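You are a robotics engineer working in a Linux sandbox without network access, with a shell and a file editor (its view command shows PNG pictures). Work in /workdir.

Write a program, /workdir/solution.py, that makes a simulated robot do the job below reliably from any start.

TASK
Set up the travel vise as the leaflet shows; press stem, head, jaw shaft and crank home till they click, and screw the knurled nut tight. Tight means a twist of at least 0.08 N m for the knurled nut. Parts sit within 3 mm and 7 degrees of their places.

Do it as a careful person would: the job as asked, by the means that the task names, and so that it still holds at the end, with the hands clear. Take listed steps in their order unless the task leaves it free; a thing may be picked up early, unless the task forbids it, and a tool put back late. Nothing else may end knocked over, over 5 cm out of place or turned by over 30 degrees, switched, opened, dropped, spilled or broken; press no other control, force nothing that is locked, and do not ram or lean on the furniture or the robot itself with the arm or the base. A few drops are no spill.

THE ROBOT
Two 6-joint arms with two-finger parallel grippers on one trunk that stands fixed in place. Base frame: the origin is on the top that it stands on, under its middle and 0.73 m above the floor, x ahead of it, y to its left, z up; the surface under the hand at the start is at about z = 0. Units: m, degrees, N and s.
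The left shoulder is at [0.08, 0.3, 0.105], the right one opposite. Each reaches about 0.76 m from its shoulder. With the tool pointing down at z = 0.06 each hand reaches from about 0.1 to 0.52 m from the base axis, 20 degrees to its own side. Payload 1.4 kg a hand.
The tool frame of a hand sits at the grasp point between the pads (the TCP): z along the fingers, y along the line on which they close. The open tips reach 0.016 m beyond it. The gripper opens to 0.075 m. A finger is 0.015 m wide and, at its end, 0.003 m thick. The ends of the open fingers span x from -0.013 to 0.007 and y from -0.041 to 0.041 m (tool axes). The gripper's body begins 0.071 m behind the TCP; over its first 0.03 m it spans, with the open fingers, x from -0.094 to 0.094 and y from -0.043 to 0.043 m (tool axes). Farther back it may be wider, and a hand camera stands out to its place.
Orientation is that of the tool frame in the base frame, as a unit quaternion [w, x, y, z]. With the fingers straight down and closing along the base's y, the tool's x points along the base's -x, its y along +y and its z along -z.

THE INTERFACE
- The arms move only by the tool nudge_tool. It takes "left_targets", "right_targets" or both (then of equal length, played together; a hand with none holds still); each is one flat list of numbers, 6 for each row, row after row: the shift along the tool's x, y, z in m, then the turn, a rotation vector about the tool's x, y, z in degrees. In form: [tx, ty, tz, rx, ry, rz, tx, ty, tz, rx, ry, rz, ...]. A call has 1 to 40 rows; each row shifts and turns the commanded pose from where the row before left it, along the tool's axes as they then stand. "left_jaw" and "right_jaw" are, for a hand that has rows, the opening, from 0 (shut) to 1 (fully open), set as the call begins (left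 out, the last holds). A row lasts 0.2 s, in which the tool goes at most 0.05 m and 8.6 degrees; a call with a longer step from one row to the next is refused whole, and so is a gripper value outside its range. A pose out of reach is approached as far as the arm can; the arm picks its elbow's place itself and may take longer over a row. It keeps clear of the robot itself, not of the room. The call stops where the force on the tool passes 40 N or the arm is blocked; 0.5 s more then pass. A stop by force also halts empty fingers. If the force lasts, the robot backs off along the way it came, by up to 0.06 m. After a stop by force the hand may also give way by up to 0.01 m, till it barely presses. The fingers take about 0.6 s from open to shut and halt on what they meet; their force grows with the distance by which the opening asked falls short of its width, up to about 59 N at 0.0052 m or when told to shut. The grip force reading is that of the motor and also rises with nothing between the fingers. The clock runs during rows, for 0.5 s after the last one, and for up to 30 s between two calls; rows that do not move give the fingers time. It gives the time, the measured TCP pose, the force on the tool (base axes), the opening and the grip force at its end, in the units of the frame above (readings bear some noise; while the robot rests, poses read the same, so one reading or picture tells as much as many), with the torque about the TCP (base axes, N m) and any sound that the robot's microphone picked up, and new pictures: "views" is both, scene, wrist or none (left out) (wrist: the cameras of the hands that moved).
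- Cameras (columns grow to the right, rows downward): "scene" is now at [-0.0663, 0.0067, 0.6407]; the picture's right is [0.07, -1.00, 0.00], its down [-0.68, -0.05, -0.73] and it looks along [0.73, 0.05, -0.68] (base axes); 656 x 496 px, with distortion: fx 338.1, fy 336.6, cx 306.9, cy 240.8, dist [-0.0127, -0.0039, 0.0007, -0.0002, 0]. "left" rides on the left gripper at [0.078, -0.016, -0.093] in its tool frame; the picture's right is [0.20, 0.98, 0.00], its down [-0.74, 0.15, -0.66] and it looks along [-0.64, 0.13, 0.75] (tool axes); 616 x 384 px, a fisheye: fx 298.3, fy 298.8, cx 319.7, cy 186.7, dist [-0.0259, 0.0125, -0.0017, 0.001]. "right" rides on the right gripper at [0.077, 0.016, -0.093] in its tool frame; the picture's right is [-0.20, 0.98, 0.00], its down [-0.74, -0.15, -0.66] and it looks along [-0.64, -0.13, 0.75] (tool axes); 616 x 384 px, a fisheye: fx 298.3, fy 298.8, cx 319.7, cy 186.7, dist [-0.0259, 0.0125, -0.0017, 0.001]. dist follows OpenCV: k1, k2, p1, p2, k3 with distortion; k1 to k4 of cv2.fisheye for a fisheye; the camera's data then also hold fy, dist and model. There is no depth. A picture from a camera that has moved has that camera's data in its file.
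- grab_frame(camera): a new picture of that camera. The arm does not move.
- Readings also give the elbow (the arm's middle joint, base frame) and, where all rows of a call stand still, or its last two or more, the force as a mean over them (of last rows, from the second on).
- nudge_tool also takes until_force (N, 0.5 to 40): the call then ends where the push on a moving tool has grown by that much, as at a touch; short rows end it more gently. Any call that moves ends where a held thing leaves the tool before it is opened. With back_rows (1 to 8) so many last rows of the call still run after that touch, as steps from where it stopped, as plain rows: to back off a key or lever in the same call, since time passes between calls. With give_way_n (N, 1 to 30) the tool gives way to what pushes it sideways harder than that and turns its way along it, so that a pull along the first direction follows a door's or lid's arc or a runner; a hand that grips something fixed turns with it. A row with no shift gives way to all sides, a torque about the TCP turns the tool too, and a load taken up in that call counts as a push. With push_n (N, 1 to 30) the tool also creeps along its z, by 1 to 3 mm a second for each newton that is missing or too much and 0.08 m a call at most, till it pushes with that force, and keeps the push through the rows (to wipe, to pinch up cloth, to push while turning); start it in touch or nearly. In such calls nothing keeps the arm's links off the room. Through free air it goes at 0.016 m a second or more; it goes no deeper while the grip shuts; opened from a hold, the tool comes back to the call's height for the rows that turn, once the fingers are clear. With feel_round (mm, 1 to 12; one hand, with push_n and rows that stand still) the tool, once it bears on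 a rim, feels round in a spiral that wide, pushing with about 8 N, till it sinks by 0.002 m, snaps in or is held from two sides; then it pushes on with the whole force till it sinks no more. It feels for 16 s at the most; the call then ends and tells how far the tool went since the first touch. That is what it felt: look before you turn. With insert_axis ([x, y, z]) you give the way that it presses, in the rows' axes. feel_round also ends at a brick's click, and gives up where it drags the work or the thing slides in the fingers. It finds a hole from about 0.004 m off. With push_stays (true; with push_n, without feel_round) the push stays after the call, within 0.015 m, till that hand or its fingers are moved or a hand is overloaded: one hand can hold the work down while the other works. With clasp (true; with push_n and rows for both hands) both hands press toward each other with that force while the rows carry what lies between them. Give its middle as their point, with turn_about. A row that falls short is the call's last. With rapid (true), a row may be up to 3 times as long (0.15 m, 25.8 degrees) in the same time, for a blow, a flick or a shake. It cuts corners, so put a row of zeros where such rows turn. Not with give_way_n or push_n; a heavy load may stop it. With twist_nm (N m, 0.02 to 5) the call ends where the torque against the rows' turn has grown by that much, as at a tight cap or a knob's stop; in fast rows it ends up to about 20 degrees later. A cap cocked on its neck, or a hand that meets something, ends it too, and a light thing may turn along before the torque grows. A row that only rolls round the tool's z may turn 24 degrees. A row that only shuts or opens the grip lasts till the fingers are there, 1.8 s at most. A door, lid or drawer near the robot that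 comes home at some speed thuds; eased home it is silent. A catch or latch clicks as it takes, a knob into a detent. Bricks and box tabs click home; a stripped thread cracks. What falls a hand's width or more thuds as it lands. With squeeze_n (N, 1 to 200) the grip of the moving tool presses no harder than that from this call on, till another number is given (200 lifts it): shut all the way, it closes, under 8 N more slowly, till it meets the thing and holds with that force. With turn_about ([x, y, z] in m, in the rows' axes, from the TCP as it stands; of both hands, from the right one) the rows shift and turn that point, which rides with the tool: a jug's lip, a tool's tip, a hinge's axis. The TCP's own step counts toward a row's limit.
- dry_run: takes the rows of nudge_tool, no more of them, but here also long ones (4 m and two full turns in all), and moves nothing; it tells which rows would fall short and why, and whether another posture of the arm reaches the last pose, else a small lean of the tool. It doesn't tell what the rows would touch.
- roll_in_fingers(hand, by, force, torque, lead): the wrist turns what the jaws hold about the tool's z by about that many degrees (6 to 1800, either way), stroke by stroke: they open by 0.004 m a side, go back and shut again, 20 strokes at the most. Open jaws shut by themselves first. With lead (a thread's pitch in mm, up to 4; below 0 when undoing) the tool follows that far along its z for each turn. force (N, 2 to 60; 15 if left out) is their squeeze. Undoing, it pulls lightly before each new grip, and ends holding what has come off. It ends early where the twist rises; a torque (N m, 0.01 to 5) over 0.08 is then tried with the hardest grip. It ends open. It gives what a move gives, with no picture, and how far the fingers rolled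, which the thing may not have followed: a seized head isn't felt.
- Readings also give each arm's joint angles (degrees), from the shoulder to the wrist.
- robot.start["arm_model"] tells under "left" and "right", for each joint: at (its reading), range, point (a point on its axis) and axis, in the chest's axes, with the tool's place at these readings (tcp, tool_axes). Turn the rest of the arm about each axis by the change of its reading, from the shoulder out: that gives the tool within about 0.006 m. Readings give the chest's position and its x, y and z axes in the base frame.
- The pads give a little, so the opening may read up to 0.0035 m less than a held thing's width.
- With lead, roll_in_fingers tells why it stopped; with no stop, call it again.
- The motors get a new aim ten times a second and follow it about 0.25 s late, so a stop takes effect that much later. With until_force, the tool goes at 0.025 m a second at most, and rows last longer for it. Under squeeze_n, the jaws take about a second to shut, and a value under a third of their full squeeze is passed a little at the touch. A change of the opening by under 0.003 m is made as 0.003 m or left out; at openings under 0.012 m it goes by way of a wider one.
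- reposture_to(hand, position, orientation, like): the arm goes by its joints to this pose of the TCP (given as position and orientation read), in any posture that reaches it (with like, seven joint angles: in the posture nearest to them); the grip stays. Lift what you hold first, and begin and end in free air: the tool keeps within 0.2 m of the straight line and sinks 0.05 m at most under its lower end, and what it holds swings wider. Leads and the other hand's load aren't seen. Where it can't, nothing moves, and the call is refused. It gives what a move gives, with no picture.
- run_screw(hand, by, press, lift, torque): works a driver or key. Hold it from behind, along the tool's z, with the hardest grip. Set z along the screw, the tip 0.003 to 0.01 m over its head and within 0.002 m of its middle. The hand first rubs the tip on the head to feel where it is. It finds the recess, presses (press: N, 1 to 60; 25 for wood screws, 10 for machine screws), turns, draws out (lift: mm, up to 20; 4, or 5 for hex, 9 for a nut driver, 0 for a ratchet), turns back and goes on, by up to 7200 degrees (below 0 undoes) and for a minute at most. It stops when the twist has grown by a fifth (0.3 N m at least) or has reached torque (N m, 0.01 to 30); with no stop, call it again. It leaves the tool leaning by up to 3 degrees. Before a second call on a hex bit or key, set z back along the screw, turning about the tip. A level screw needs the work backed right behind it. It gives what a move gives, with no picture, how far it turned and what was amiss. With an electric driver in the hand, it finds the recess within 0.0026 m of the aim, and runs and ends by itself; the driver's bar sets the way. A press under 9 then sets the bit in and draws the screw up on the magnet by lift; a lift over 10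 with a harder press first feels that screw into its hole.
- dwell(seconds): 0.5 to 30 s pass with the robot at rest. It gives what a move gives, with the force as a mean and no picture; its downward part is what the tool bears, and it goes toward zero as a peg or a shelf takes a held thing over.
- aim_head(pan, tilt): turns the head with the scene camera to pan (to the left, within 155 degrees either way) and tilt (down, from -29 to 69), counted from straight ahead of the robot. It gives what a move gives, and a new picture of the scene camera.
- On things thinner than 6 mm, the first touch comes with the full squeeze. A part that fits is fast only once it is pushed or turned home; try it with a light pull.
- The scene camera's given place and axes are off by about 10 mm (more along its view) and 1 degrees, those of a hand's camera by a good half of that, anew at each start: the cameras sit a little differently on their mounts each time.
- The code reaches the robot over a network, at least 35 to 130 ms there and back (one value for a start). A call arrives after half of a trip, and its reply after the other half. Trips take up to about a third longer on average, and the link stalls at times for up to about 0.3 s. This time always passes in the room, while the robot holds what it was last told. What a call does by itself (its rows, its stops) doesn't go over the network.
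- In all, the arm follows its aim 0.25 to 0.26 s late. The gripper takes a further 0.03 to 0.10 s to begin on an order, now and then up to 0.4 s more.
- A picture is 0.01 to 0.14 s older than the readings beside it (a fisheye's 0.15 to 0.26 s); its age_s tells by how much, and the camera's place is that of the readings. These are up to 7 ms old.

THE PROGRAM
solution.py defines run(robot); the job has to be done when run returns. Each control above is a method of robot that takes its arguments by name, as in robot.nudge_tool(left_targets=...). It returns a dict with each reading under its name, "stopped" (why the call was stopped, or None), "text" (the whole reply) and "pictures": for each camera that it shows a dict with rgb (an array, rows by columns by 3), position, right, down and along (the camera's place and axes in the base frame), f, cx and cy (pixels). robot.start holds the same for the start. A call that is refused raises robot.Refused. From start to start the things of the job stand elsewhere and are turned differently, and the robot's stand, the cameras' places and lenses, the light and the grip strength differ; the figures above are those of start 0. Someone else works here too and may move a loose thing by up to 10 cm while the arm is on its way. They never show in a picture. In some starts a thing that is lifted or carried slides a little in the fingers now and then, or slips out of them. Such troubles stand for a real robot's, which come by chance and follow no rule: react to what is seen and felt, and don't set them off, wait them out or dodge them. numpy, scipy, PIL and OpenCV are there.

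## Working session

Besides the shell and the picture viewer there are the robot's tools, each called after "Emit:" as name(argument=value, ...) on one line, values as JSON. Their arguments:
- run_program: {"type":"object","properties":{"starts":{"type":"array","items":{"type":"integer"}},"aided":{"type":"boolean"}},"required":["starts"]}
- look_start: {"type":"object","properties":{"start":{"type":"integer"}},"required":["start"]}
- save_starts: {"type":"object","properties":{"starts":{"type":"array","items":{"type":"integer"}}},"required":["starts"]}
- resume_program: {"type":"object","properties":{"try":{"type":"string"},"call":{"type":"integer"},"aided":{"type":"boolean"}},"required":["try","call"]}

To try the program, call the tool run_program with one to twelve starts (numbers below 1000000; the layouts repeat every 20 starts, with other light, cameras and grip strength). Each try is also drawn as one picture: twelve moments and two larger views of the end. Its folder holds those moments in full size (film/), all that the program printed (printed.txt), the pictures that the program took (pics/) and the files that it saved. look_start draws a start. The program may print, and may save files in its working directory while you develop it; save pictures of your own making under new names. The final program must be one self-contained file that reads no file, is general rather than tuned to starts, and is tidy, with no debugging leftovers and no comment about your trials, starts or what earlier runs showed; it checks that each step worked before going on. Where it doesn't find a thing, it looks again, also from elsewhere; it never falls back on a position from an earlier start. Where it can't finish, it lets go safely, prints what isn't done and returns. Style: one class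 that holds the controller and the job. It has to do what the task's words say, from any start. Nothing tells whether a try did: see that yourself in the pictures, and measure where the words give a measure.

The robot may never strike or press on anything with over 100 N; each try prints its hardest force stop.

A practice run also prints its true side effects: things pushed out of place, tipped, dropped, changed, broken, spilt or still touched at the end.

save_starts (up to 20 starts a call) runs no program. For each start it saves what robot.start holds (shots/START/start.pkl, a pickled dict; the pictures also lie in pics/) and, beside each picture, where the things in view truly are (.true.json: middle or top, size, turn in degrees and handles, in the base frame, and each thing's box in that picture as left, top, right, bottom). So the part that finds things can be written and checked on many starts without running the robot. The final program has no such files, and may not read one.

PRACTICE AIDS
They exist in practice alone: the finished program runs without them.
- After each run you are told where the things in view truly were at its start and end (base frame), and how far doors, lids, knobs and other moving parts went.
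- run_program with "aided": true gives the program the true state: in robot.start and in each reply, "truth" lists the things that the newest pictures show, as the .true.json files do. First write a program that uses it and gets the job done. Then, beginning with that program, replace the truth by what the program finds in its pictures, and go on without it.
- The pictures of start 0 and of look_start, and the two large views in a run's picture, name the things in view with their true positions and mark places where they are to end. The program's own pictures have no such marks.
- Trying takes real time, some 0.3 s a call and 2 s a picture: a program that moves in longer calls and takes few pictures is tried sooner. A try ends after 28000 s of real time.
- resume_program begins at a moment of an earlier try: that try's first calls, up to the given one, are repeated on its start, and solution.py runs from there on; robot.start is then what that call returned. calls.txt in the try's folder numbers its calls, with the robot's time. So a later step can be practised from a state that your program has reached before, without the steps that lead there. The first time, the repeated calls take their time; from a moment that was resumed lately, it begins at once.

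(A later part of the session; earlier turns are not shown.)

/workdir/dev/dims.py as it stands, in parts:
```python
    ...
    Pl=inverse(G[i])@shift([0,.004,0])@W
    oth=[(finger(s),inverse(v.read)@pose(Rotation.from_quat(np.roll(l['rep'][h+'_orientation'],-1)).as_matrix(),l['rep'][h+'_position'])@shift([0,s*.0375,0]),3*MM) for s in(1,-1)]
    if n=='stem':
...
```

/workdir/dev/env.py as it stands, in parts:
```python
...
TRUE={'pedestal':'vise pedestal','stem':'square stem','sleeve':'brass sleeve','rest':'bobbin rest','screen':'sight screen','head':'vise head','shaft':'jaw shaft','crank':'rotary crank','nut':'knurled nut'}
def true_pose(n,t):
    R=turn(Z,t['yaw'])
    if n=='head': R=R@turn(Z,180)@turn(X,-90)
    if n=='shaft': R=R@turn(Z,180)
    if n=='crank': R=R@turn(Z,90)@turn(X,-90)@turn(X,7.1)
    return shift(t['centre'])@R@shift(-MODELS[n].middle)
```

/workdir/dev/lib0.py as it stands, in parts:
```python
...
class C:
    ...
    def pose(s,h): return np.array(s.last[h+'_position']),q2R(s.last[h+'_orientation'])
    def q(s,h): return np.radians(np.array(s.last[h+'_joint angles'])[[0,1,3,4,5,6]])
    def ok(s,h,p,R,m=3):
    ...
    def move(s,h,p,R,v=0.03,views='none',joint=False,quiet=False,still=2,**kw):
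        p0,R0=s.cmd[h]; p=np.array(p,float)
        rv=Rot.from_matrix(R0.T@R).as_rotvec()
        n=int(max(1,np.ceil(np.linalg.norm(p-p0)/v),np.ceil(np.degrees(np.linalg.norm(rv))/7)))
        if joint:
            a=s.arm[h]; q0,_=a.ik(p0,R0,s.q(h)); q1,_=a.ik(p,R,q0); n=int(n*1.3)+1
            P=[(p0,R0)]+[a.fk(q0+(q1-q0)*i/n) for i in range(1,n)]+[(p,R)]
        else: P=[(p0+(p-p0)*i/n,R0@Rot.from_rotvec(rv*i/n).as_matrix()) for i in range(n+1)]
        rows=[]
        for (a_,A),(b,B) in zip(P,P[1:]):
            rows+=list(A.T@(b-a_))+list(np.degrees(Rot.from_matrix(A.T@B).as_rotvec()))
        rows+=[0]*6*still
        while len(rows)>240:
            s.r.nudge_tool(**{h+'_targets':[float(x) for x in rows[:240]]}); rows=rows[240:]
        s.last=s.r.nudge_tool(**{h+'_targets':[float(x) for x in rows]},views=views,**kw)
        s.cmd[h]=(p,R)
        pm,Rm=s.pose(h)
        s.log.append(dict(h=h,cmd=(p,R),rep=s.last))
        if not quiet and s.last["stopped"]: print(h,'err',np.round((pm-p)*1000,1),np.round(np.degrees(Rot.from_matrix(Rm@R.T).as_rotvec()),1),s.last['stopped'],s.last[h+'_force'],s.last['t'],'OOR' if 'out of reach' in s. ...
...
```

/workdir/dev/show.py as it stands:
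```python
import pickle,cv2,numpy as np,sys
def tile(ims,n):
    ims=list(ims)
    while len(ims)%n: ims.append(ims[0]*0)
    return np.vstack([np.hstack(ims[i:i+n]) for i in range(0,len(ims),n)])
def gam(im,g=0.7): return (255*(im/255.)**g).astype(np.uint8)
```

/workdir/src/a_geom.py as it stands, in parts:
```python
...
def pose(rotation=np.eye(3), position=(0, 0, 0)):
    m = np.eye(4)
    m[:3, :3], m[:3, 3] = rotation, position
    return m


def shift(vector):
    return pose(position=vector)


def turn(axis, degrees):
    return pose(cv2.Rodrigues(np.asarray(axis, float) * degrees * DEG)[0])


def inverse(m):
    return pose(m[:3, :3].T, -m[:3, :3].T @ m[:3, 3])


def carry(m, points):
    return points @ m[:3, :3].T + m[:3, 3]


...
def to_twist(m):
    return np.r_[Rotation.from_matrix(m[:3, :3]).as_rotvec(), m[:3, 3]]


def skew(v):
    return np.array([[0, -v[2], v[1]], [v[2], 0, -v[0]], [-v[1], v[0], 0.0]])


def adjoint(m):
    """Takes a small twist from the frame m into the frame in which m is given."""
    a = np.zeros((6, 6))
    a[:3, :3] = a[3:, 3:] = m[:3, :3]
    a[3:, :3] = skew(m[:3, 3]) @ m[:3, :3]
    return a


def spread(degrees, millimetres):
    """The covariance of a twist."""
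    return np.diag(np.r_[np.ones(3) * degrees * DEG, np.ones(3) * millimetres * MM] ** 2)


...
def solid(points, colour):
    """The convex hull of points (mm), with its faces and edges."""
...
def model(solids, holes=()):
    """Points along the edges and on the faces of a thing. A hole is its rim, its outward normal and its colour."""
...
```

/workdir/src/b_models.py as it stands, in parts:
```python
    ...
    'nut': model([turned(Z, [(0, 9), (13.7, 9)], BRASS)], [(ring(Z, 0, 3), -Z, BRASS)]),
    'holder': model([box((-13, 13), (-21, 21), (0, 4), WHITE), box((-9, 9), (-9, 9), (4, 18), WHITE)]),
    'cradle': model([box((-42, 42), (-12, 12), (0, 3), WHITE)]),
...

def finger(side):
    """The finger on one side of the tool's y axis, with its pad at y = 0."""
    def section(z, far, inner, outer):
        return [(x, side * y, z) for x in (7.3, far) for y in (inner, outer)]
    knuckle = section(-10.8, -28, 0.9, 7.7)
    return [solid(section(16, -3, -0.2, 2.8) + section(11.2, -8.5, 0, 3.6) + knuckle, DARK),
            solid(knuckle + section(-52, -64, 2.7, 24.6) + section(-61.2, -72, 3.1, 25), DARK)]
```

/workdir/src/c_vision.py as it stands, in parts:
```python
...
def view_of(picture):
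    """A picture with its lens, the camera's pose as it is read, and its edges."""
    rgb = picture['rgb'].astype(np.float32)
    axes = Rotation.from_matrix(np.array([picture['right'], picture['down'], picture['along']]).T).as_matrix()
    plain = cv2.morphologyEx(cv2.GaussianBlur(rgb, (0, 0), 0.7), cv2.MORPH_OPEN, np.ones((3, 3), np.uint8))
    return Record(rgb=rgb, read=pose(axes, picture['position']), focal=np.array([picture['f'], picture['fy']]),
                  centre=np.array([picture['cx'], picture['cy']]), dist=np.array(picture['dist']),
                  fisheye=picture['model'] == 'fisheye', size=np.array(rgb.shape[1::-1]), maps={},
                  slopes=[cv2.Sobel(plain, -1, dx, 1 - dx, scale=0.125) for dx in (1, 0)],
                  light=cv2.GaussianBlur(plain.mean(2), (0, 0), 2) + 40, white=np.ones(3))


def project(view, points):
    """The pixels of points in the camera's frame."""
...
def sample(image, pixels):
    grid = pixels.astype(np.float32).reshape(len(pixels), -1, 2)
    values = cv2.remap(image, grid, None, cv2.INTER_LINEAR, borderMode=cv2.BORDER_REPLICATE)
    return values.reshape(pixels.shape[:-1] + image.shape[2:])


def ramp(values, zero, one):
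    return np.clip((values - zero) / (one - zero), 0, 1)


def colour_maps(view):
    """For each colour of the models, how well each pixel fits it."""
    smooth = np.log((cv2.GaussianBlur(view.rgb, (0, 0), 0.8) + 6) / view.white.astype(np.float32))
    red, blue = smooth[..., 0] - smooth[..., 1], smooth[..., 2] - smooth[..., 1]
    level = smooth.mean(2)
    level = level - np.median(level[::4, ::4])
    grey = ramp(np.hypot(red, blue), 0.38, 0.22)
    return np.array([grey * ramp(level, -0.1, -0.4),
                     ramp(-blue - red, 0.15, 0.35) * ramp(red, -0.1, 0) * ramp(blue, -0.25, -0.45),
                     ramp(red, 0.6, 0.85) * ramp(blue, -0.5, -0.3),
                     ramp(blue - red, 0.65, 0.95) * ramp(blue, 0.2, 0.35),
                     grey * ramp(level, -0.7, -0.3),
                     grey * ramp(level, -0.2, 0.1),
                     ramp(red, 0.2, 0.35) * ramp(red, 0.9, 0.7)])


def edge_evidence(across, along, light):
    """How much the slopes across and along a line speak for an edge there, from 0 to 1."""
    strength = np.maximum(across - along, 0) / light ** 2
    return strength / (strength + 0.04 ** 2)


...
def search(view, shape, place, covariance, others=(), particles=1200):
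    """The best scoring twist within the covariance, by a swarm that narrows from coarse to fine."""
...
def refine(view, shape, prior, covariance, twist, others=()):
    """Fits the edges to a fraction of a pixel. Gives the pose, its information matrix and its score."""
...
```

View /workdir/v/a.png

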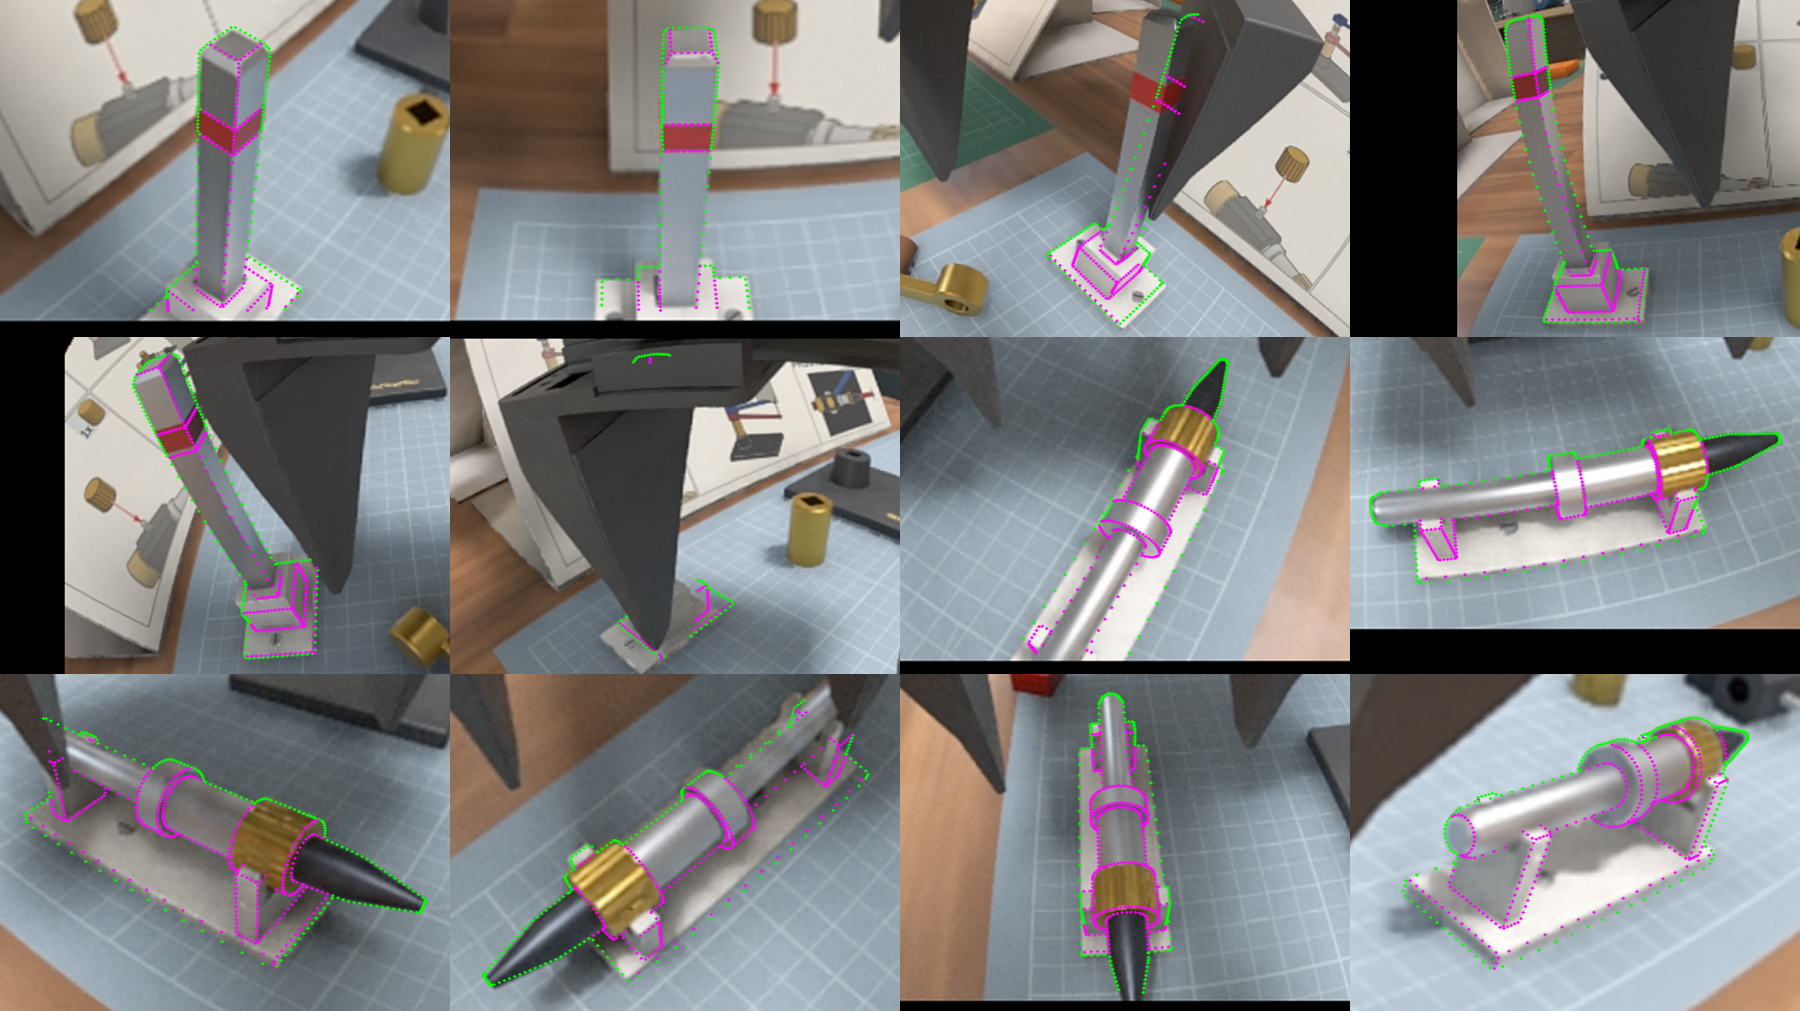

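```bash
cd /workdir/dev; python3 - <<'E'
s=open('../src/b_models.py').read()
a=s.index("    'holder'");b=s.index("}\n\n\ndef finger")
s=s[:a]+"""    'holder': model([box((-23, 23), (-16, 16), (-4, -2), WHITE), box((-11, 11), (-11, 11), (-2, 13), WHITE)]),
    'cradle': model([box((-45, 43.5), (-14, 14), (-24, -21), WHITE), box((-38, -32), (-8.3, 8.3), (-21, 0), WHITE),
                     box((32, 38), (-12.4, 12.4), (-21, 0), WHITE)]),
"""+s[b:]
open('../src/b_models.py','w').write(s)
E
cat > shots.py <<'E'
from env import *
def load(s):
    st=pickle.load(open(f'/workdir/shots/{s}/start.pkl','rb')); T={}
    for c in('scene','left','right'):
        for t in json.load(open(f'/workdir/shots/{s}/pics/000_{c}.true.json'))['things']: T[t['name']]=t
    W={n:true_pose(n,T[k]) for n,k in TRUE.items() if k in T}
    if 'stem' in W: W['holder']=W['stem']
    if 'shaft' in W: W['cradle']=W['shaft']
    return st,W
E
python3 - <<'E'
from shots import *
import matplotlib
E
python3 - <<'E'
from shots import *
ims=[]
for s in range(20):
    st,W=load(s); im=st['pictures']['scene']['rgb'][...,::-1]
    if s in (1,2,6,8,9,12,15,18,19): ims.append(im[60:480])
cv2.imwrite('/workdir/v/a.png',tile(ims,3))
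E
```

```text
Traceback (most recent call last):
  File "<stdin>", line 2, in <module>
ModuleNotFoundError: No module named 'matplotlib'
```

View /workdir/v/a.png

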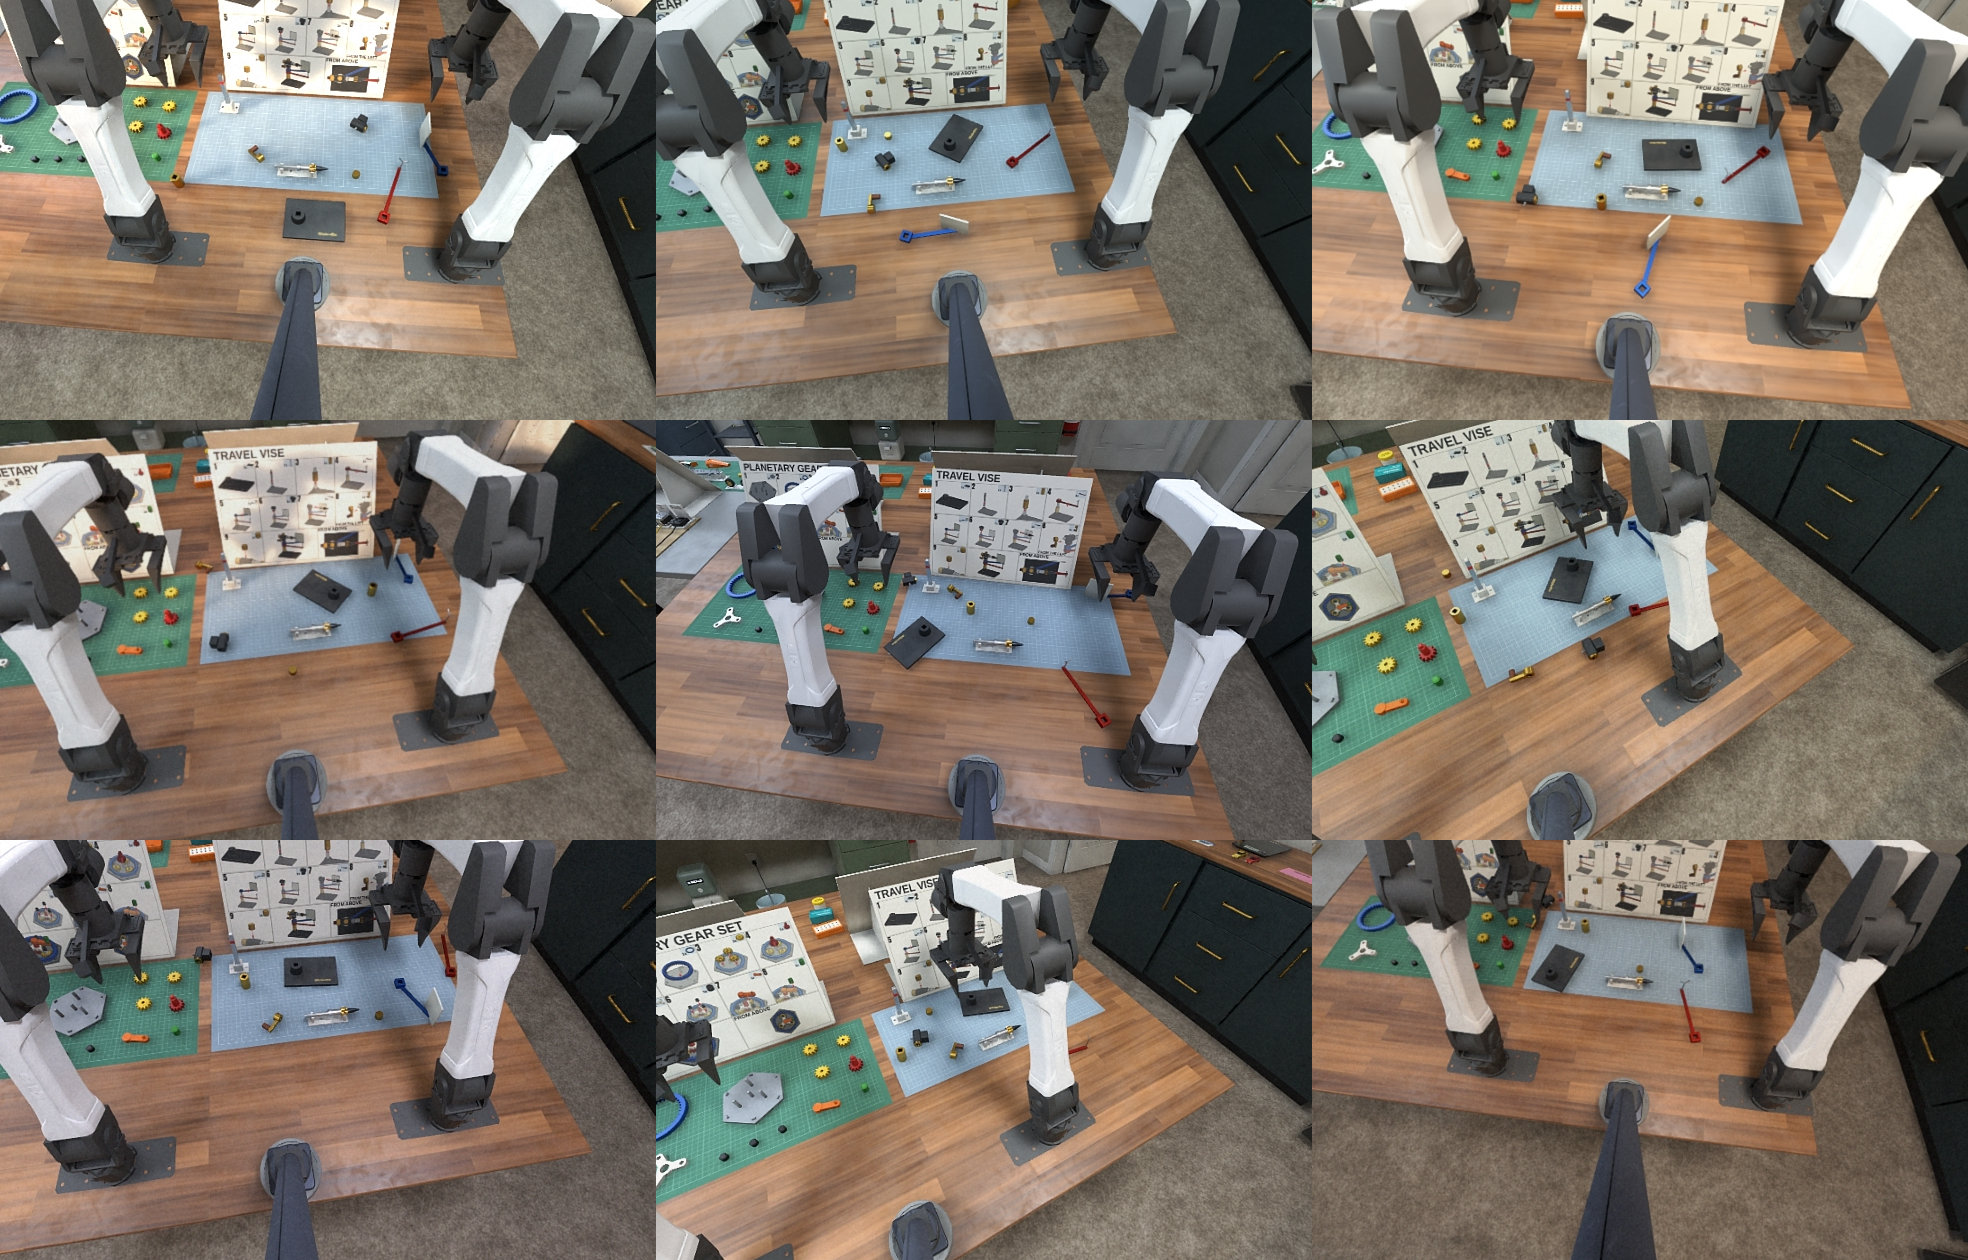

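```bash
cd /workdir/dev; cat > col.py <<'E'
from shots import *
S={c:[] for c in range(9)}; FIT={}
for s in range(20):
    st,W=load(s); v=view_of(st['pictures']['scene'])
    big=model([solid(carry(W[n],so.corners)/MM,so.colour) for n in W for so in MODELS[n].solids])
    cam=v.read; A=adjoint(cam); C=A@spread(1.0,[7,7,12])@A.T
    tw,sc=search(v,big,inverse(cam),C,particles=2500); r=refine(v,big,inverse(cam),C,tw)
    print(s,round(sc,2),round(r.edges,2),to_twist(r.place@cam)*np.r_[[57.3]*3,[1000]*3],st['head pan, tilt'])
    FIT[s]=inverse(r.place)
    g=cv2.GaussianBlur(v.rgb,(0,0),.8)
    for n in W:
        f=refine(v,MODELS[n],r.place@W[n],spread(2,1.5),np.zeros(6))
        if f is None or f.edges<.5: continue
        o=f.seen; px=project(v,carry(f.place,o.spots)); d=np.linalg.norm(px[:,None]-o.pixels[o.outer][None],axis=2).min(1)
        for c in range(7):
            k=(o.spot_colours==c)&(d>1.2)
            if k.any(): S[c].append((s,n,sample(g,px[k]).reshape(-1,3)))
    rng=np.random.default_rng(0)
    for c,(lo,hi) in {7:([.1,-.15,0],[.2,.2,0]),8:(W['stem'][:3,3]*[1,1,0]+[-.15,-.35,0],W['stem'][:3,3]*[1,1,0]+[0,-.05,0])}.items():
        S[c].append((s,'bg',sample(g,project(v,carry(r.place,rng.uniform(lo,hi,(300,3))))).reshape(-1,3)))
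pickle.dump((S,FIT),open('/workdir/v/col.pkl','wb'))
im=np.full((900,1800,3),255,np.uint8)
cols=[(0,0,0),(0,170,220),(0,0,255),(255,0,0),(150,150,150),(0,200,0),(200,0,200),(40,80,140),(255,200,100)]
for c in (7,8,0,4,5,1,2,3,6):
    for s,n,p in S[c]:
        l=np.log(p[:40]+6); r=l[:,0]-l[:,1]; b=l[:,2]-l[:,1]; L=l.mean(1)
        for x,y,z in zip(r,b,L):
            cv2.circle(im,(int(350+x*330),int(350-y*330)),1,cols[c],-1)
            cv2.circle(im,(int(1350+(x-y)*200),int(900-(z-2.8)*300)),1,cols[c],-1)
for k in np.arange(-1.5,1.6,.25):
    cv2.line(im,(int(350+k*330),0),(int(350+k*330),900),(220,220,220) if k else 0);cv2.line(im,(0,int(350-k*330)),(900,int(350-k*330)),(220,220,220) if k else 0)
for k in(3,3.5,4,4.5,5,5.5): cv2.line(im,(900,int(900-(k-2.8)*300)),(1800,int(900-(k-2.8)*300)),(200,200,200))
cv2.imwrite('/workdir/v/a.png',im)
E
python3 col.py
```

```text
0 0.79 0.66 [-0.61  0.49  0.19  0.21 -0.67  3.23] [4.0, 43.0]
1 0.73 0.63 [ 0.45 -1.5  -0.34 -7.06  0.23 13.63] [4.4, 61.9]
2 0.76 0.62 [-0.4  -0.16 -0.59  7.26 -3.14  2.64] [-5.5, 60.3]
3 0.75 0.66 [0.36 0.06 0.8  9.94 0.54 2.44] [-10.2, 49.6]
4 0.8 0.65 [ 0.46  0.15 -0.18 -2.14 -3.35  2.33] [7.4, 50.6]
5 0.8 0.62 [-0.53 -0.07  0.35  1.02  4.57 -6.69] [5.2, 45.1]
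6 0.81 0.64 [ 0.22 -0.18  0.47  3.3  -2.25 -5.65] [4.7, 55.8]
7 0.77 0.66 [  0.07  -0.58  -0.1    0.41  -0.5  -16.67] [-1.0, 59.2]
8 0.74 0.62 [ -0.25  -0.39  -0.32   3.02   4.13 -12.69] [-7.2, 52.8]
9 0.73 0.63 [-0.18  0.45 -0.52 -1.27  2.57  2.77] [6.2, 50.5]
10 0.75 0.61 [ -0.02   0.5   -0.4    2.9    7.38 -16.14] [-18.0, 63.4]
11 0.77 0.64 [ 0.23 -0.29  0.09 -6.44  2.67 -2.44] [-17.0, 59.2]
12 0.73 0.58 [-0.01 -0.17  0.09  1.77 -1.96 -9.53] [-31.5, 53.3]
13 0.77 0.65 [ 0.36  0.79 -0.59  7.24 -7.16  5.23] [-5.8, 60.3]
14 0.84 0.68 [ 0.46  0.97 -0.2   3.42  2.35 -4.67] [-4.1, 56.2]
15 0.79 0.63 [-0.15 -0.57 -0.21  2.66 -2.59  4.3 ] [-8.4, 57.5]
16 0.8 0.66 [ 0.59 -0.02 -0.31 -0.2  -3.96 -0.51] [-2.0, 54.1]
17 0.79 0.65 [-0.44  0.29 -0.48  4.18 -1.9   7.12] [-4.9, 54.9]
18 0.62 0.46 [ 0.07  0.34 -0.15  1.83 -2.15  8.37] [-26.7, 49.3]
19 0.76 0.6 [ 0.06 -0.51  0.59 -1.11 -5.83  4.67] [6.4, 64.1]
```

View /workdir/v/a.png

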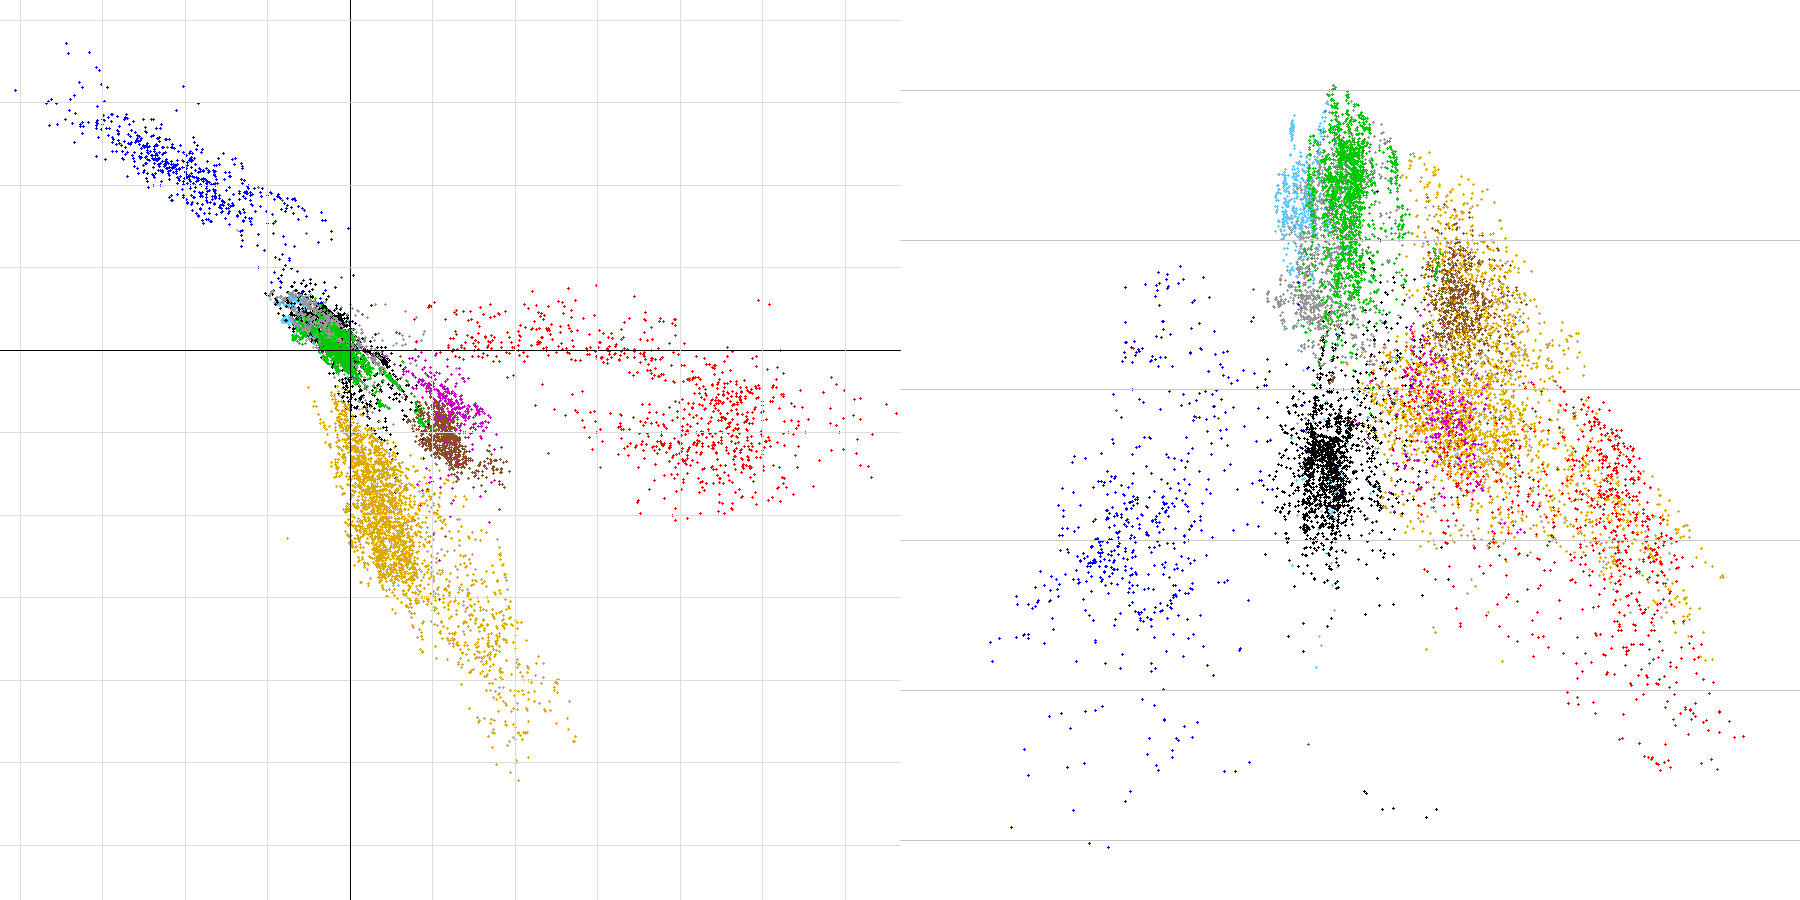

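```bash
cd /workdir; python3 - <<'E'
s=open('src/c_vision.py').read()
a=s.index("def colour_maps");b=s.index("def edge_evidence")
s=s[:a]+'''def colour_maps(view):
    """For each colour of the models, how well each pixel fits it."""
    smooth = np.log(cv2.GaussianBlur(view.rgb, (0, 0), 0.8) + 6)
    red, blue = smooth[..., 0] - smooth[..., 1], smooth[..., 2] - smooth[..., 1]
    level = smooth.mean(2)
    level = level - np.percentile(level[::4, ::4], 70)
    grey = ramp(np.hypot(red, blue), 0.38, 0.22)
    return np.array([grey * ramp(level, -0.2, -0.45),
                     ramp(-blue - red, 0.12, 0.28) * ramp(red, -0.15, -0.05) * ramp(red + 0.4 * blue, 0.35, 0.2),
                     ramp(red + 0.7 * blue, 0.25, 0.45),
                     ramp(blue - red, 0.45, 0.7) * ramp(blue, 0.15, 0.3),
                     grey * ramp(level, -0.9, -0.4),
                     grey * ramp(level, -0.4, -0.1),
                     ramp(red, 0.15, 0.25) * ramp(red, 0.8, 0.6)])


'''+s[b:]
s=s.replace(", white=np.ones(3))",")")
open('src/c_vision.py','w').write(s)
E
cat > src/d_arm.py <<'E'
# ---------------------------------------------------------------- arms

HANDS = ('left', 'right')
JOINTS = [0, 1, 3, 4, 5, 6]
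SHOULDER, UPPER_ARM, FOREARM, WRIST = np.array([(20, 0, 105.1), (0, 0, 264), (-60, 0, 245), (0, 0, 73.9)]) * MM
TIP = np.array([44.1, 0, 166.4]) * MM
STIFFNESS = np.array([80, 80, 80, 10, 10, 10.0])


def rotations(axis, angles):
    k = skew(axis)
    angles = np.asarray(angles)[..., None, None]
    return np.eye(3) + np.sin(angles) * k + (1 - np.cos(angles)) * (k @ k)


def chain(base, q):
    """The frames of the six joints and of the tool. The angles may be stacked."""
    frames = np.zeros(q.shape[:-1] + (7, 4, 4))
    rotation, position = np.eye(3), base
    links = zip((0 * X, SHOULDER, UPPER_ARM, FOREARM, WRIST, 0 * X), (Z, Y, Y, Y, X, Z))
    for i, (link, axis) in enumerate(links):
        position = position + rotation @ link
        rotation = rotation @ rotations(axis, q[..., i] - (i == 4) * np.pi / 2)
        frames[..., i, :3, :3], frames[..., i, :3, 3] = rotation, position
    frames[..., 6, :3, :3], frames[..., 6, :3, 3] = rotation, position + rotation @ TIP
    frames[..., 3, 3] = 1
    return frames


def tool_at(base, q):
    return chain(base, q)[..., 6, :, :]


def angles_for(base, tool):
    """The joint angles that bring the tool to a pose; the elbow is straight where that is too far away."""
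    wrist = tool[..., :3, 3] - tool[..., :3, :3] @ TIP - base
    swing = np.arctan2(wrist[..., 1], wrist[..., 0])
    r = rotations(Z, -swing) @ tool[..., :3, :3]
    pitch = np.arctan2(r[..., 0, 2], r[..., 2, 2]) % (2 * np.pi)
    out = np.hypot(wrist[..., 0], wrist[..., 1]) - SHOULDER[0] - WRIST[2] * np.sin(pitch)
    up = wrist[..., 2] - SHOULDER[2] - WRIST[2] * np.cos(pitch)
    a, b = UPPER_ARM[2], np.linalg.norm(FOREARM)
    bend = np.arccos(np.clip((out ** 2 + up ** 2 - a * a - b * b) / (2 * a * b), -1, 1))
    shoulder = np.arctan2(out, up) - np.arctan2(b * np.sin(bend), a + b * np.cos(bend))
    elbow = bend - np.arctan2(FOREARM[0], FOREARM[2])
    return np.stack([swing, shoulder, elbow, pitch - shoulder - elbow, np.arccos(np.clip(r[..., 1, 2], -1, 1)),
                     np.arctan2(r[..., 1, 0], r[..., 1, 1])], -1)


def jacobian(base, q):
    """The twist of the tool in the base frame for each joint."""
    frames = chain(base, q)[:6]
    axes = np.array([frame[:3, :3] @ axis for frame, axis in zip(frames, (Z, Y, Y, Y, X, Z))])
    return np.c_[axes, np.cross(frames[:, :3, 3], axes)].T


E
cat > solution.py <<'E'
import sys; sys.path.insert(0,'/workdir/dev')
from env import *
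def run(robot):
    h='right'; base=np.array([.06,-.3,0]); S=Record(now=robot.start); log=[]
    def T(): return pose(Rotation.from_quat(np.roll(S.now[h+'_orientation'],-1)).as_matrix(),S.now[h+'_position'])
    S.aim=T(); print(angles_for(base,T())/DEG,S.now[h+'_joint angles'],S.now[h+'_orientation'],S.now[h+'_position'],[repr(x) for x in robot.start['pictures'][h]['right']],[repr(x) for x in robot.start['pictures'][h]['position']])
    def go(qs,tag='',**kw):
        rows=[]
        for t in tool_at(base,np.array(qs)):
            w=to_twist(inverse(S.aim)@t); rows+=[*w[3:],*(w[:3]/DEG)]; S.aim=t
        S.now=robot.nudge_tool(**{h+'_targets':[float(x) for x in rows]},**kw)
        q=angles_for(base,T()); log.append((tag,qs[-1],q,S.now)); return q
    q0=angles_for(base,T())
    goal=shift([.22,-.08,.14])@turn(Z,70)@turn(Y,150); g=angles_for(base,goal); print(g/DEG)
    go(np.linspace(q0,g,15))
    for k in [0,0,.2,.4,.6,.8,1,1.2,1.4,1.2,1,.8,.6,.4,.2,0,-.2,-.4,-.6,-.8,-1,-.8,-.6,-.4,-.2,0]:
        q=go([g+k*DEG],'ramp'); print(k,(q-g)/DEG)
    rng=np.random.default_rng(0)
    for i in range(5):
        gg=g+rng.normal(size=6)*4*DEG
        q=go(list(np.linspace(g,gg,4))); a=(q-gg)/DEG
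        amp=np.array([.6,1.1,1.1,.9,.9,.9])*DEG
        q=go([gg+amp*(-1)**k*(1-k/10) for k in range(11)],'dither'); print(a,(q-gg)/DEG)
    pickle.dump(log,open('log.pkl','wb'))
E
```

```text
(no output)
```

Emit:
run_program(starts=[0])

```text
start 0: the program crashed; ended at 37 s after 34 calls; force stops 0; side effects: none; picture: runs/007_start0/film.png
truly, at the start (base frame, m): vise pedestal middle [0.458, -0.019, 0.016], turned -177.0 degrees; brass sleeve middle [0.467, 0.079, 0.018], turned -114.0 degrees; bobbin rest middle [0.292, 0.137, 0.023], turned 70.0 degrees; sight screen middle [0.45, -0.23, 0.033], turned 129.0 degrees; square stem middle [0.485, 0.17, 0.06], turned -90.0 degrees; vise head middle [0.345, -0.186, 0.011], turned -93.0 degrees; jaw shaft middle [0.305, -0.03, 0.024], turned 90.0 degrees; rotary crank middle [0.421, 0.211, 0.008], turned 131.0 degrees; knurled nut middle [0.373, -0.12, 0.007], turned -169.0 degrees; sun gear middle [0.39, 0.315, 0.021], turned -80.0 degrees; crank knob middle [0.318, 0.312, 0.01], turned -90.0 degrees; planet gear middle [0.475, 0.325, 0.006], turned -67.0 degrees; planet gear middle [0.405, 0.39, 0.006], turned -44.0 degrees; crank arm middle [0.314, 0.397, 0.009], turned -102.0 degrees; planet gear middle [0.485, 0.405, 0.006], turned -90.0 degrees; pin cap middle [0.303, 0.49, 0.006], turned -90.0 degrees
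truly, at the end (base frame, m): vise pedestal middle [0.458, -0.019, 0.016], turned -177.0 degrees; brass sleeve middle [0.467, 0.079, 0.018], turned -114.0 degrees; bobbin rest middle [0.292, 0.137, 0.023], turned 70.0 degrees; sight screen middle [0.45, -0.23, 0.033], turned 129.0 degrees; square stem middle [0.485, 0.17, 0.06], turned -90.0 degrees; vise head middle [0.345, -0.186, 0.011], turned -93.0 degrees; jaw shaft middle [0.305, -0.03, 0.024], turned 90.0 degrees; rotary crank middle [0.421, 0.211, 0.008], turned 131.0 degrees; knurled nut middle [0.373, -0.12, 0.007], turned -169.0 degrees; sun gear middle [0.39, 0.315, 0.021], turned -80.0 degrees; crank knob middle [0.318, 0.312, 0.01], turned -90.0 degrees; planet gear middle [0.475, 0.325, 0.006], turned -67.0 degrees; planet gear middle [0.405, 0.39, 0.006], turned -44.0 degrees; crank arm middle [0.314, 0.397, 0.009], turned -102.0 degrees; planet gear middle [0.485, 0.405, 0.006], turned -90.0 degrees; pin cap middle [0.303, 0.49, 0.006], turned -90.0 degrees
[ 0.33 25.87 73.68 81.83 89.76  0.45] [0.4, 25.9, 0.0, 73.6, 81.9, 89.8, 0.4] [-0.012, 0.001, 1.0, 0.002] [0.3969, -0.297, 0.122] ['np.float64(0.2035)', 'np.float64(0.9791)', 'np.float64(-0.0015)'] ['np.float64(0.3215)', 'np.float64(-0.2807)', 'np.float64(0.2167)']
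[ 50.86 -17.22 117.85  50.76  80.57 -16.73]
0 [-0.53  0.41 -0.41  0.29 -0.19 -0.19]
0 [-0.53  0.41 -0.41  0.29 -0.19 -0.19]
0.2 [-0.04  0.23  0.06  0.24  0.16  0.09]
0.4 [0.3  0.11 0.28 0.18 0.16 0.33]
0.6 [0.55 0.15 0.78 0.14 0.35 0.46]
0.8 [0.85 0.33 0.83 0.56 0.59 0.46]
1 [0.81 0.61 0.88 0.92 0.6  0.92]
1.2 [1.05 0.83 1.1  1.12 0.81 0.87]
1.4 [1.15 1.04 1.41 1.1  0.93 0.96]
1.2 [1.13 1.3  1.27 1.23 0.87 1.01]
1 [1.11 1.19 1.26 1.11 0.92 0.93]
0.8 [1.17 1.13 1.04 1.07 1.05 0.99]
0.6 [0.89 0.93 0.59 1.07 0.79 0.85]
0.4 [0.58 0.23 0.7  0.44 0.57 0.65]
0.2 [0.66 0.37 0.38 0.53 0.72 0.63]
0 [ 0.22  0.21 -0.01  0.4   0.04 -0.05]
-0.2 [-0.6   0.09 -0.26  0.31 -0.49 -0.5 ]
-0.4 [-0.56 -0.02 -0.52  0.18 -0.42 -0.34]
-0.6 [-0.59 -0.41 -0.43 -0.38 -0.65 -0.69]
-0.8 [-0.7  -0.34 -0.9  -0.4  -0.82 -0.69]
-1 [-0.99 -0.59 -0.79 -0.65 -1.08 -0.84]
-0.8 [-0.7  -0.52 -0.85 -0.58 -0.76 -0.84]
-0.6 [-0.79 -0.51 -0.65 -0.8  -0.79 -0.82]
-0.4 [-0.69 -0.56 -0.45 -0.63 -0.86 -0.83]
-0.2 [-0.49 -0.09 -0.41 -0.44 -0.39 -0.46]
0 [-0.03 -0.1  -0.25 -0.11 -0.13 -0.3 ]
[-0.19  0.06 -0.04 -0.24  0.37 -0.23] [ 0.    0.05  0.06  0.05 -0.    0.18]
[0.3  0.06 0.05 0.49 0.28 0.31] [ 0.07  0.42 -0.65  0.51 -0.17 -0.07]
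[ 0.5  -0.01  0.49  0.45  0.42  0.21] [-0.02 -0.01 -0.01  0.14  0.   -0.27]
Traceback (most recent call last):
  File "solution.py", line 21, in run
    q=go(list(np.linspace(g,gg,4))); a=(q-gg)/DEG
  File "solution.py", line 11, in go
    S.now=robot.nudge_tool(**{h+'_targets':[float(x) for x in rows]},**kw)
          ~~~~~~~~~~~~~~~~^^^^^^^^^^^^^^^^^^^^^^^^^^^^^^^^^^^^^^^^^^^^^^^^
Refused: row 1 steps farther than a row can; nothing moved
```

```bash
cd /workdir; python3 - <<'E'
s=open('solution.py').read()
a=s.index("    for k in [0,0,.2")
s=s[:a]+'''    rng=np.random.default_rng(0)
    def cart(ds,tag,**kw):
        p0=T(); q=go([angles_for(base,shift(np.array(d)*MM)@goal) for d in ds],tag,**kw)
        return to_twist(shift(-goal[:3,3])@T()@inverse(pose(goal[:3,:3])))*np.r_[[57.3]*3,[1000]*3]
    z=0
    for step in (0.01,0.1,0.3,1,3):
        out=[]
        for i in range(6):
            z-=step; out.append(cart([(0,0,z)],'z')[3:]-[0,0,z])
        print(step,np.round(out,1).tolist())
    out=[]
    for i in range(5): out.append(cart([(0,0,z)],'z')[3:]-[0,0,z])
    print('still',np.round(out,1).tolist())
    out=[]
    for i in range(6):
        out.append(cart([(0,0,z+.2*k) for k in range(1,11)],'z')[3:]-[0,0,z+2]); z+=2
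    print('slow',np.round(out,1).tolist())
    out=[]
    for i in range(6):
        out.append(cart([(0,0,z-1)],'z',until_force=20)[3:]-[0,0,z-1]); z-=1
    print('until',np.round(out,1).tolist())
    for gain in(.5,1):
      for t in range(3):
        tg=np.r_[rng.normal(size=2)*4,z]; c=tg.copy(); out=[]
        for i in range(8):
            e=cart([c],'servo')[3:]-tg; c=c-gain*e; out.append(e)
        print('servo',gain,np.round(out,1).tolist())
    pickle.dump(log,open('log.pkl','wb'))
'''
s=s.replace("; print(angles_for(base,T())/DEG","#").replace("; print(g/DEG)","")
open('solution.py','w').write(s)
E
```

```text
(no output)
```

Emit:
run_program(starts=[0])

```text
start 0: the program ran to its end; ended at 88 s after 96 calls; force stops 0; side effects: none; picture: runs/008_start0/film.png
truly, at the start (base frame, m): vise pedestal middle [0.458, -0.019, 0.016], turned -177.0 degrees; brass sleeve middle [0.467, 0.079, 0.018], turned -114.0 degrees; bobbin rest middle [0.292, 0.137, 0.023], turned 70.0 degrees; sight screen middle [0.45, -0.23, 0.033], turned 129.0 degrees; square stem middle [0.485, 0.17, 0.06], turned -90.0 degrees; vise head middle [0.345, -0.186, 0.011], turned -93.0 degrees; jaw shaft middle [0.305, -0.03, 0.024], turned 90.0 degrees; rotary crank middle [0.421, 0.211, 0.008], turned 131.0 degrees; knurled nut middle [0.373, -0.12, 0.007], turned -169.0 degrees; sun gear middle [0.39, 0.315, 0.021], turned -80.0 degrees; crank knob middle [0.318, 0.312, 0.01], turned -90.0 degrees; planet gear middle [0.475, 0.325, 0.006], turned -67.0 degrees; planet gear middle [0.405, 0.39, 0.006], turned -44.0 degrees; crank arm middle [0.314, 0.397, 0.009], turned -102.0 degrees; planet gear middle [0.485, 0.405, 0.006], turned -90.0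 degrees; pin cap middle [0.303, 0.49, 0.006], turned -90.0 degrees
truly, at the end (base frame, m): vise pedestal middle [0.458, -0.019, 0.016], turned -177.0 degrees; brass sleeve middle [0.467, 0.079, 0.018], turned -114.0 degrees; bobbin rest middle [0.292, 0.137, 0.023], turned 70.0 degrees; sight screen middle [0.45, -0.23, 0.033], turned 129.0 degrees; square stem middle [0.485, 0.17, 0.06], turned -90.0 degrees; vise head middle [0.345, -0.186, 0.011], turned -93.0 degrees; jaw shaft middle [0.305, -0.03, 0.024], turned 90.0 degrees; rotary crank middle [0.421, 0.211, 0.008], turned 131.0 degrees; knurled nut middle [0.373, -0.12, 0.007], turned -169.0 degrees; sun gear middle [0.39, 0.315, 0.021], turned -80.0 degrees; crank knob middle [0.318, 0.312, 0.01], turned -90.0 degrees; planet gear middle [0.475, 0.325, 0.006], turned -67.0 degrees; planet gear middle [0.405, 0.39, 0.006], turned -44.0 degrees; crank arm middle [0.314, 0.397, 0.009], turned -102.0 degrees; planet gear middle [0.485, 0.405, 0.006], turned -90.0 degrees; pin cap middle [0.303, 0.49, 0.006], turned -90.0 degrees
0.01 [[1.9, -0.8, 0.1], [1.9, -0.8, 0.1], [1.9, -0.8, 0.1], [1.9, -0.8, 0.0], [1.8, -0.8, 0.0], [1.8, -0.8, 0.1]]
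0.1 [[1.8, -0.8, 0.2], [0.7, -1.0, 0.4], [1.0, -1.1, 0.5], [0.6, -0.1, 0.3], [0.3, -0.8, -0.7], [0.1, -0.6, -0.5]]
0.3 [[0.5, -0.4, -0.2], [0.5, -0.4, 0.1], [1.0, 0.0, 0.5], [0.9, 0.0, 1.0], [1.4, -0.2, 1.2], [1.2, -0.3, 1.3]]
1 [[0.9, 0.2, 1.4], [0.3, 0.3, 1.3], [0.4, 0.2, 0.7], [0.9, 0.3, 1.2], [0.6, 0.4, 0.5], [0.6, 0.6, 0.7]]
3 [[0.9, 0.3, 0.9], [0.3, -0.2, 0.2], [0.8, 0.6, 1.2], [0.4, 0.5, 0.8], [0.0, 0.6, 0.9], [0.3, -0.2, 0.8]]
still [[0.3, -0.3, 0.7], [0.3, -0.3, 0.7], [0.2, -0.3, 0.7], [0.2, -0.3, 0.7], [0.2, -0.3, 0.6]]
slow [[0.6, -0.5, -1.2], [0.2, -0.3, -1.9], [0.0, -0.3, -1.3], [0.0, -0.6, -2.3], [-0.4, -1.0, -1.8], [0.1, -0.5, -1.7]]
until [[0.1, -0.5, -0.6], [0.3, -0.6, 0.4], [0.2, -0.4, 1.4], [0.9, 0.4, 1.5], [0.2, 0.0, 1.1], [0.5, 0.2, 1.1]]
servo 0.5 [[0.4, 0.4, 1.2], [-0.0, 0.4, 1.0], [-0.0, -0.6, -0.5], [-0.6, 0.0, -0.4], [-0.2, -0.5, -0.4], [-0.4, -0.2, -0.4], [-0.4, -0.2, -0.4], [-0.4, -0.2, -0.0]]
servo 0.5 [[-2.0, -0.9, -0.0], [-0.7, -1.1, -0.8], [0.1, -0.1, 0.4], [0.1, -0.1, 0.4], [0.0, 0.5, -0.1], [0.1, 0.4, -0.0], [0.5, -0.0, 0.1], [0.2, 0.4, 0.1]]
servo 0.5 [[1.5, 0.2, 1.7], [-0.3, 0.1, 1.1], [-0.6, -0.2, 0.2], [-0.6, -0.2, 0.2], [-0.8, 0.5, 0.5], [-0.7, 0.4, 0.4], [-0.7, 0.4, 0.4], [0.1, -0.1, -0.4]]
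servo 1 [[-2.6, -1.9, -1.8], [1.8, 0.9, 1.5], [1.4, 1.1, 1.6], [-0.3, -0.3, 0.2], [-0.3, -0.4, 0.1], [-0.0, -0.5, 0.1], [-0.0, 1.0, 0.1], [0.6, 0.2, -0.0]]
servo 1 [[2.2, 0.9, 1.9], [-0.8, -1.1, -1.3], [-0.8, -1.0, -1.3], [0.5, -0.3, 1.2], [-0.5, 0.8, 1.2], [-0.1, 0.6, 1.0], [0.1, 0.3, -0.4], [0.0, 0.2, -0.3]]
servo 1 [[-0.5, -2.0, -0.4], [0.2, -0.2, 0.8], [0.3, 0.6, 0.8], [0.3, 0.5, 0.7], [0.3, 0.4, 0.3], [0.3, 0.3, -0.1], [-0.5, 0.3, -1.0], [-0.0, -0.2, -0.8]]
```

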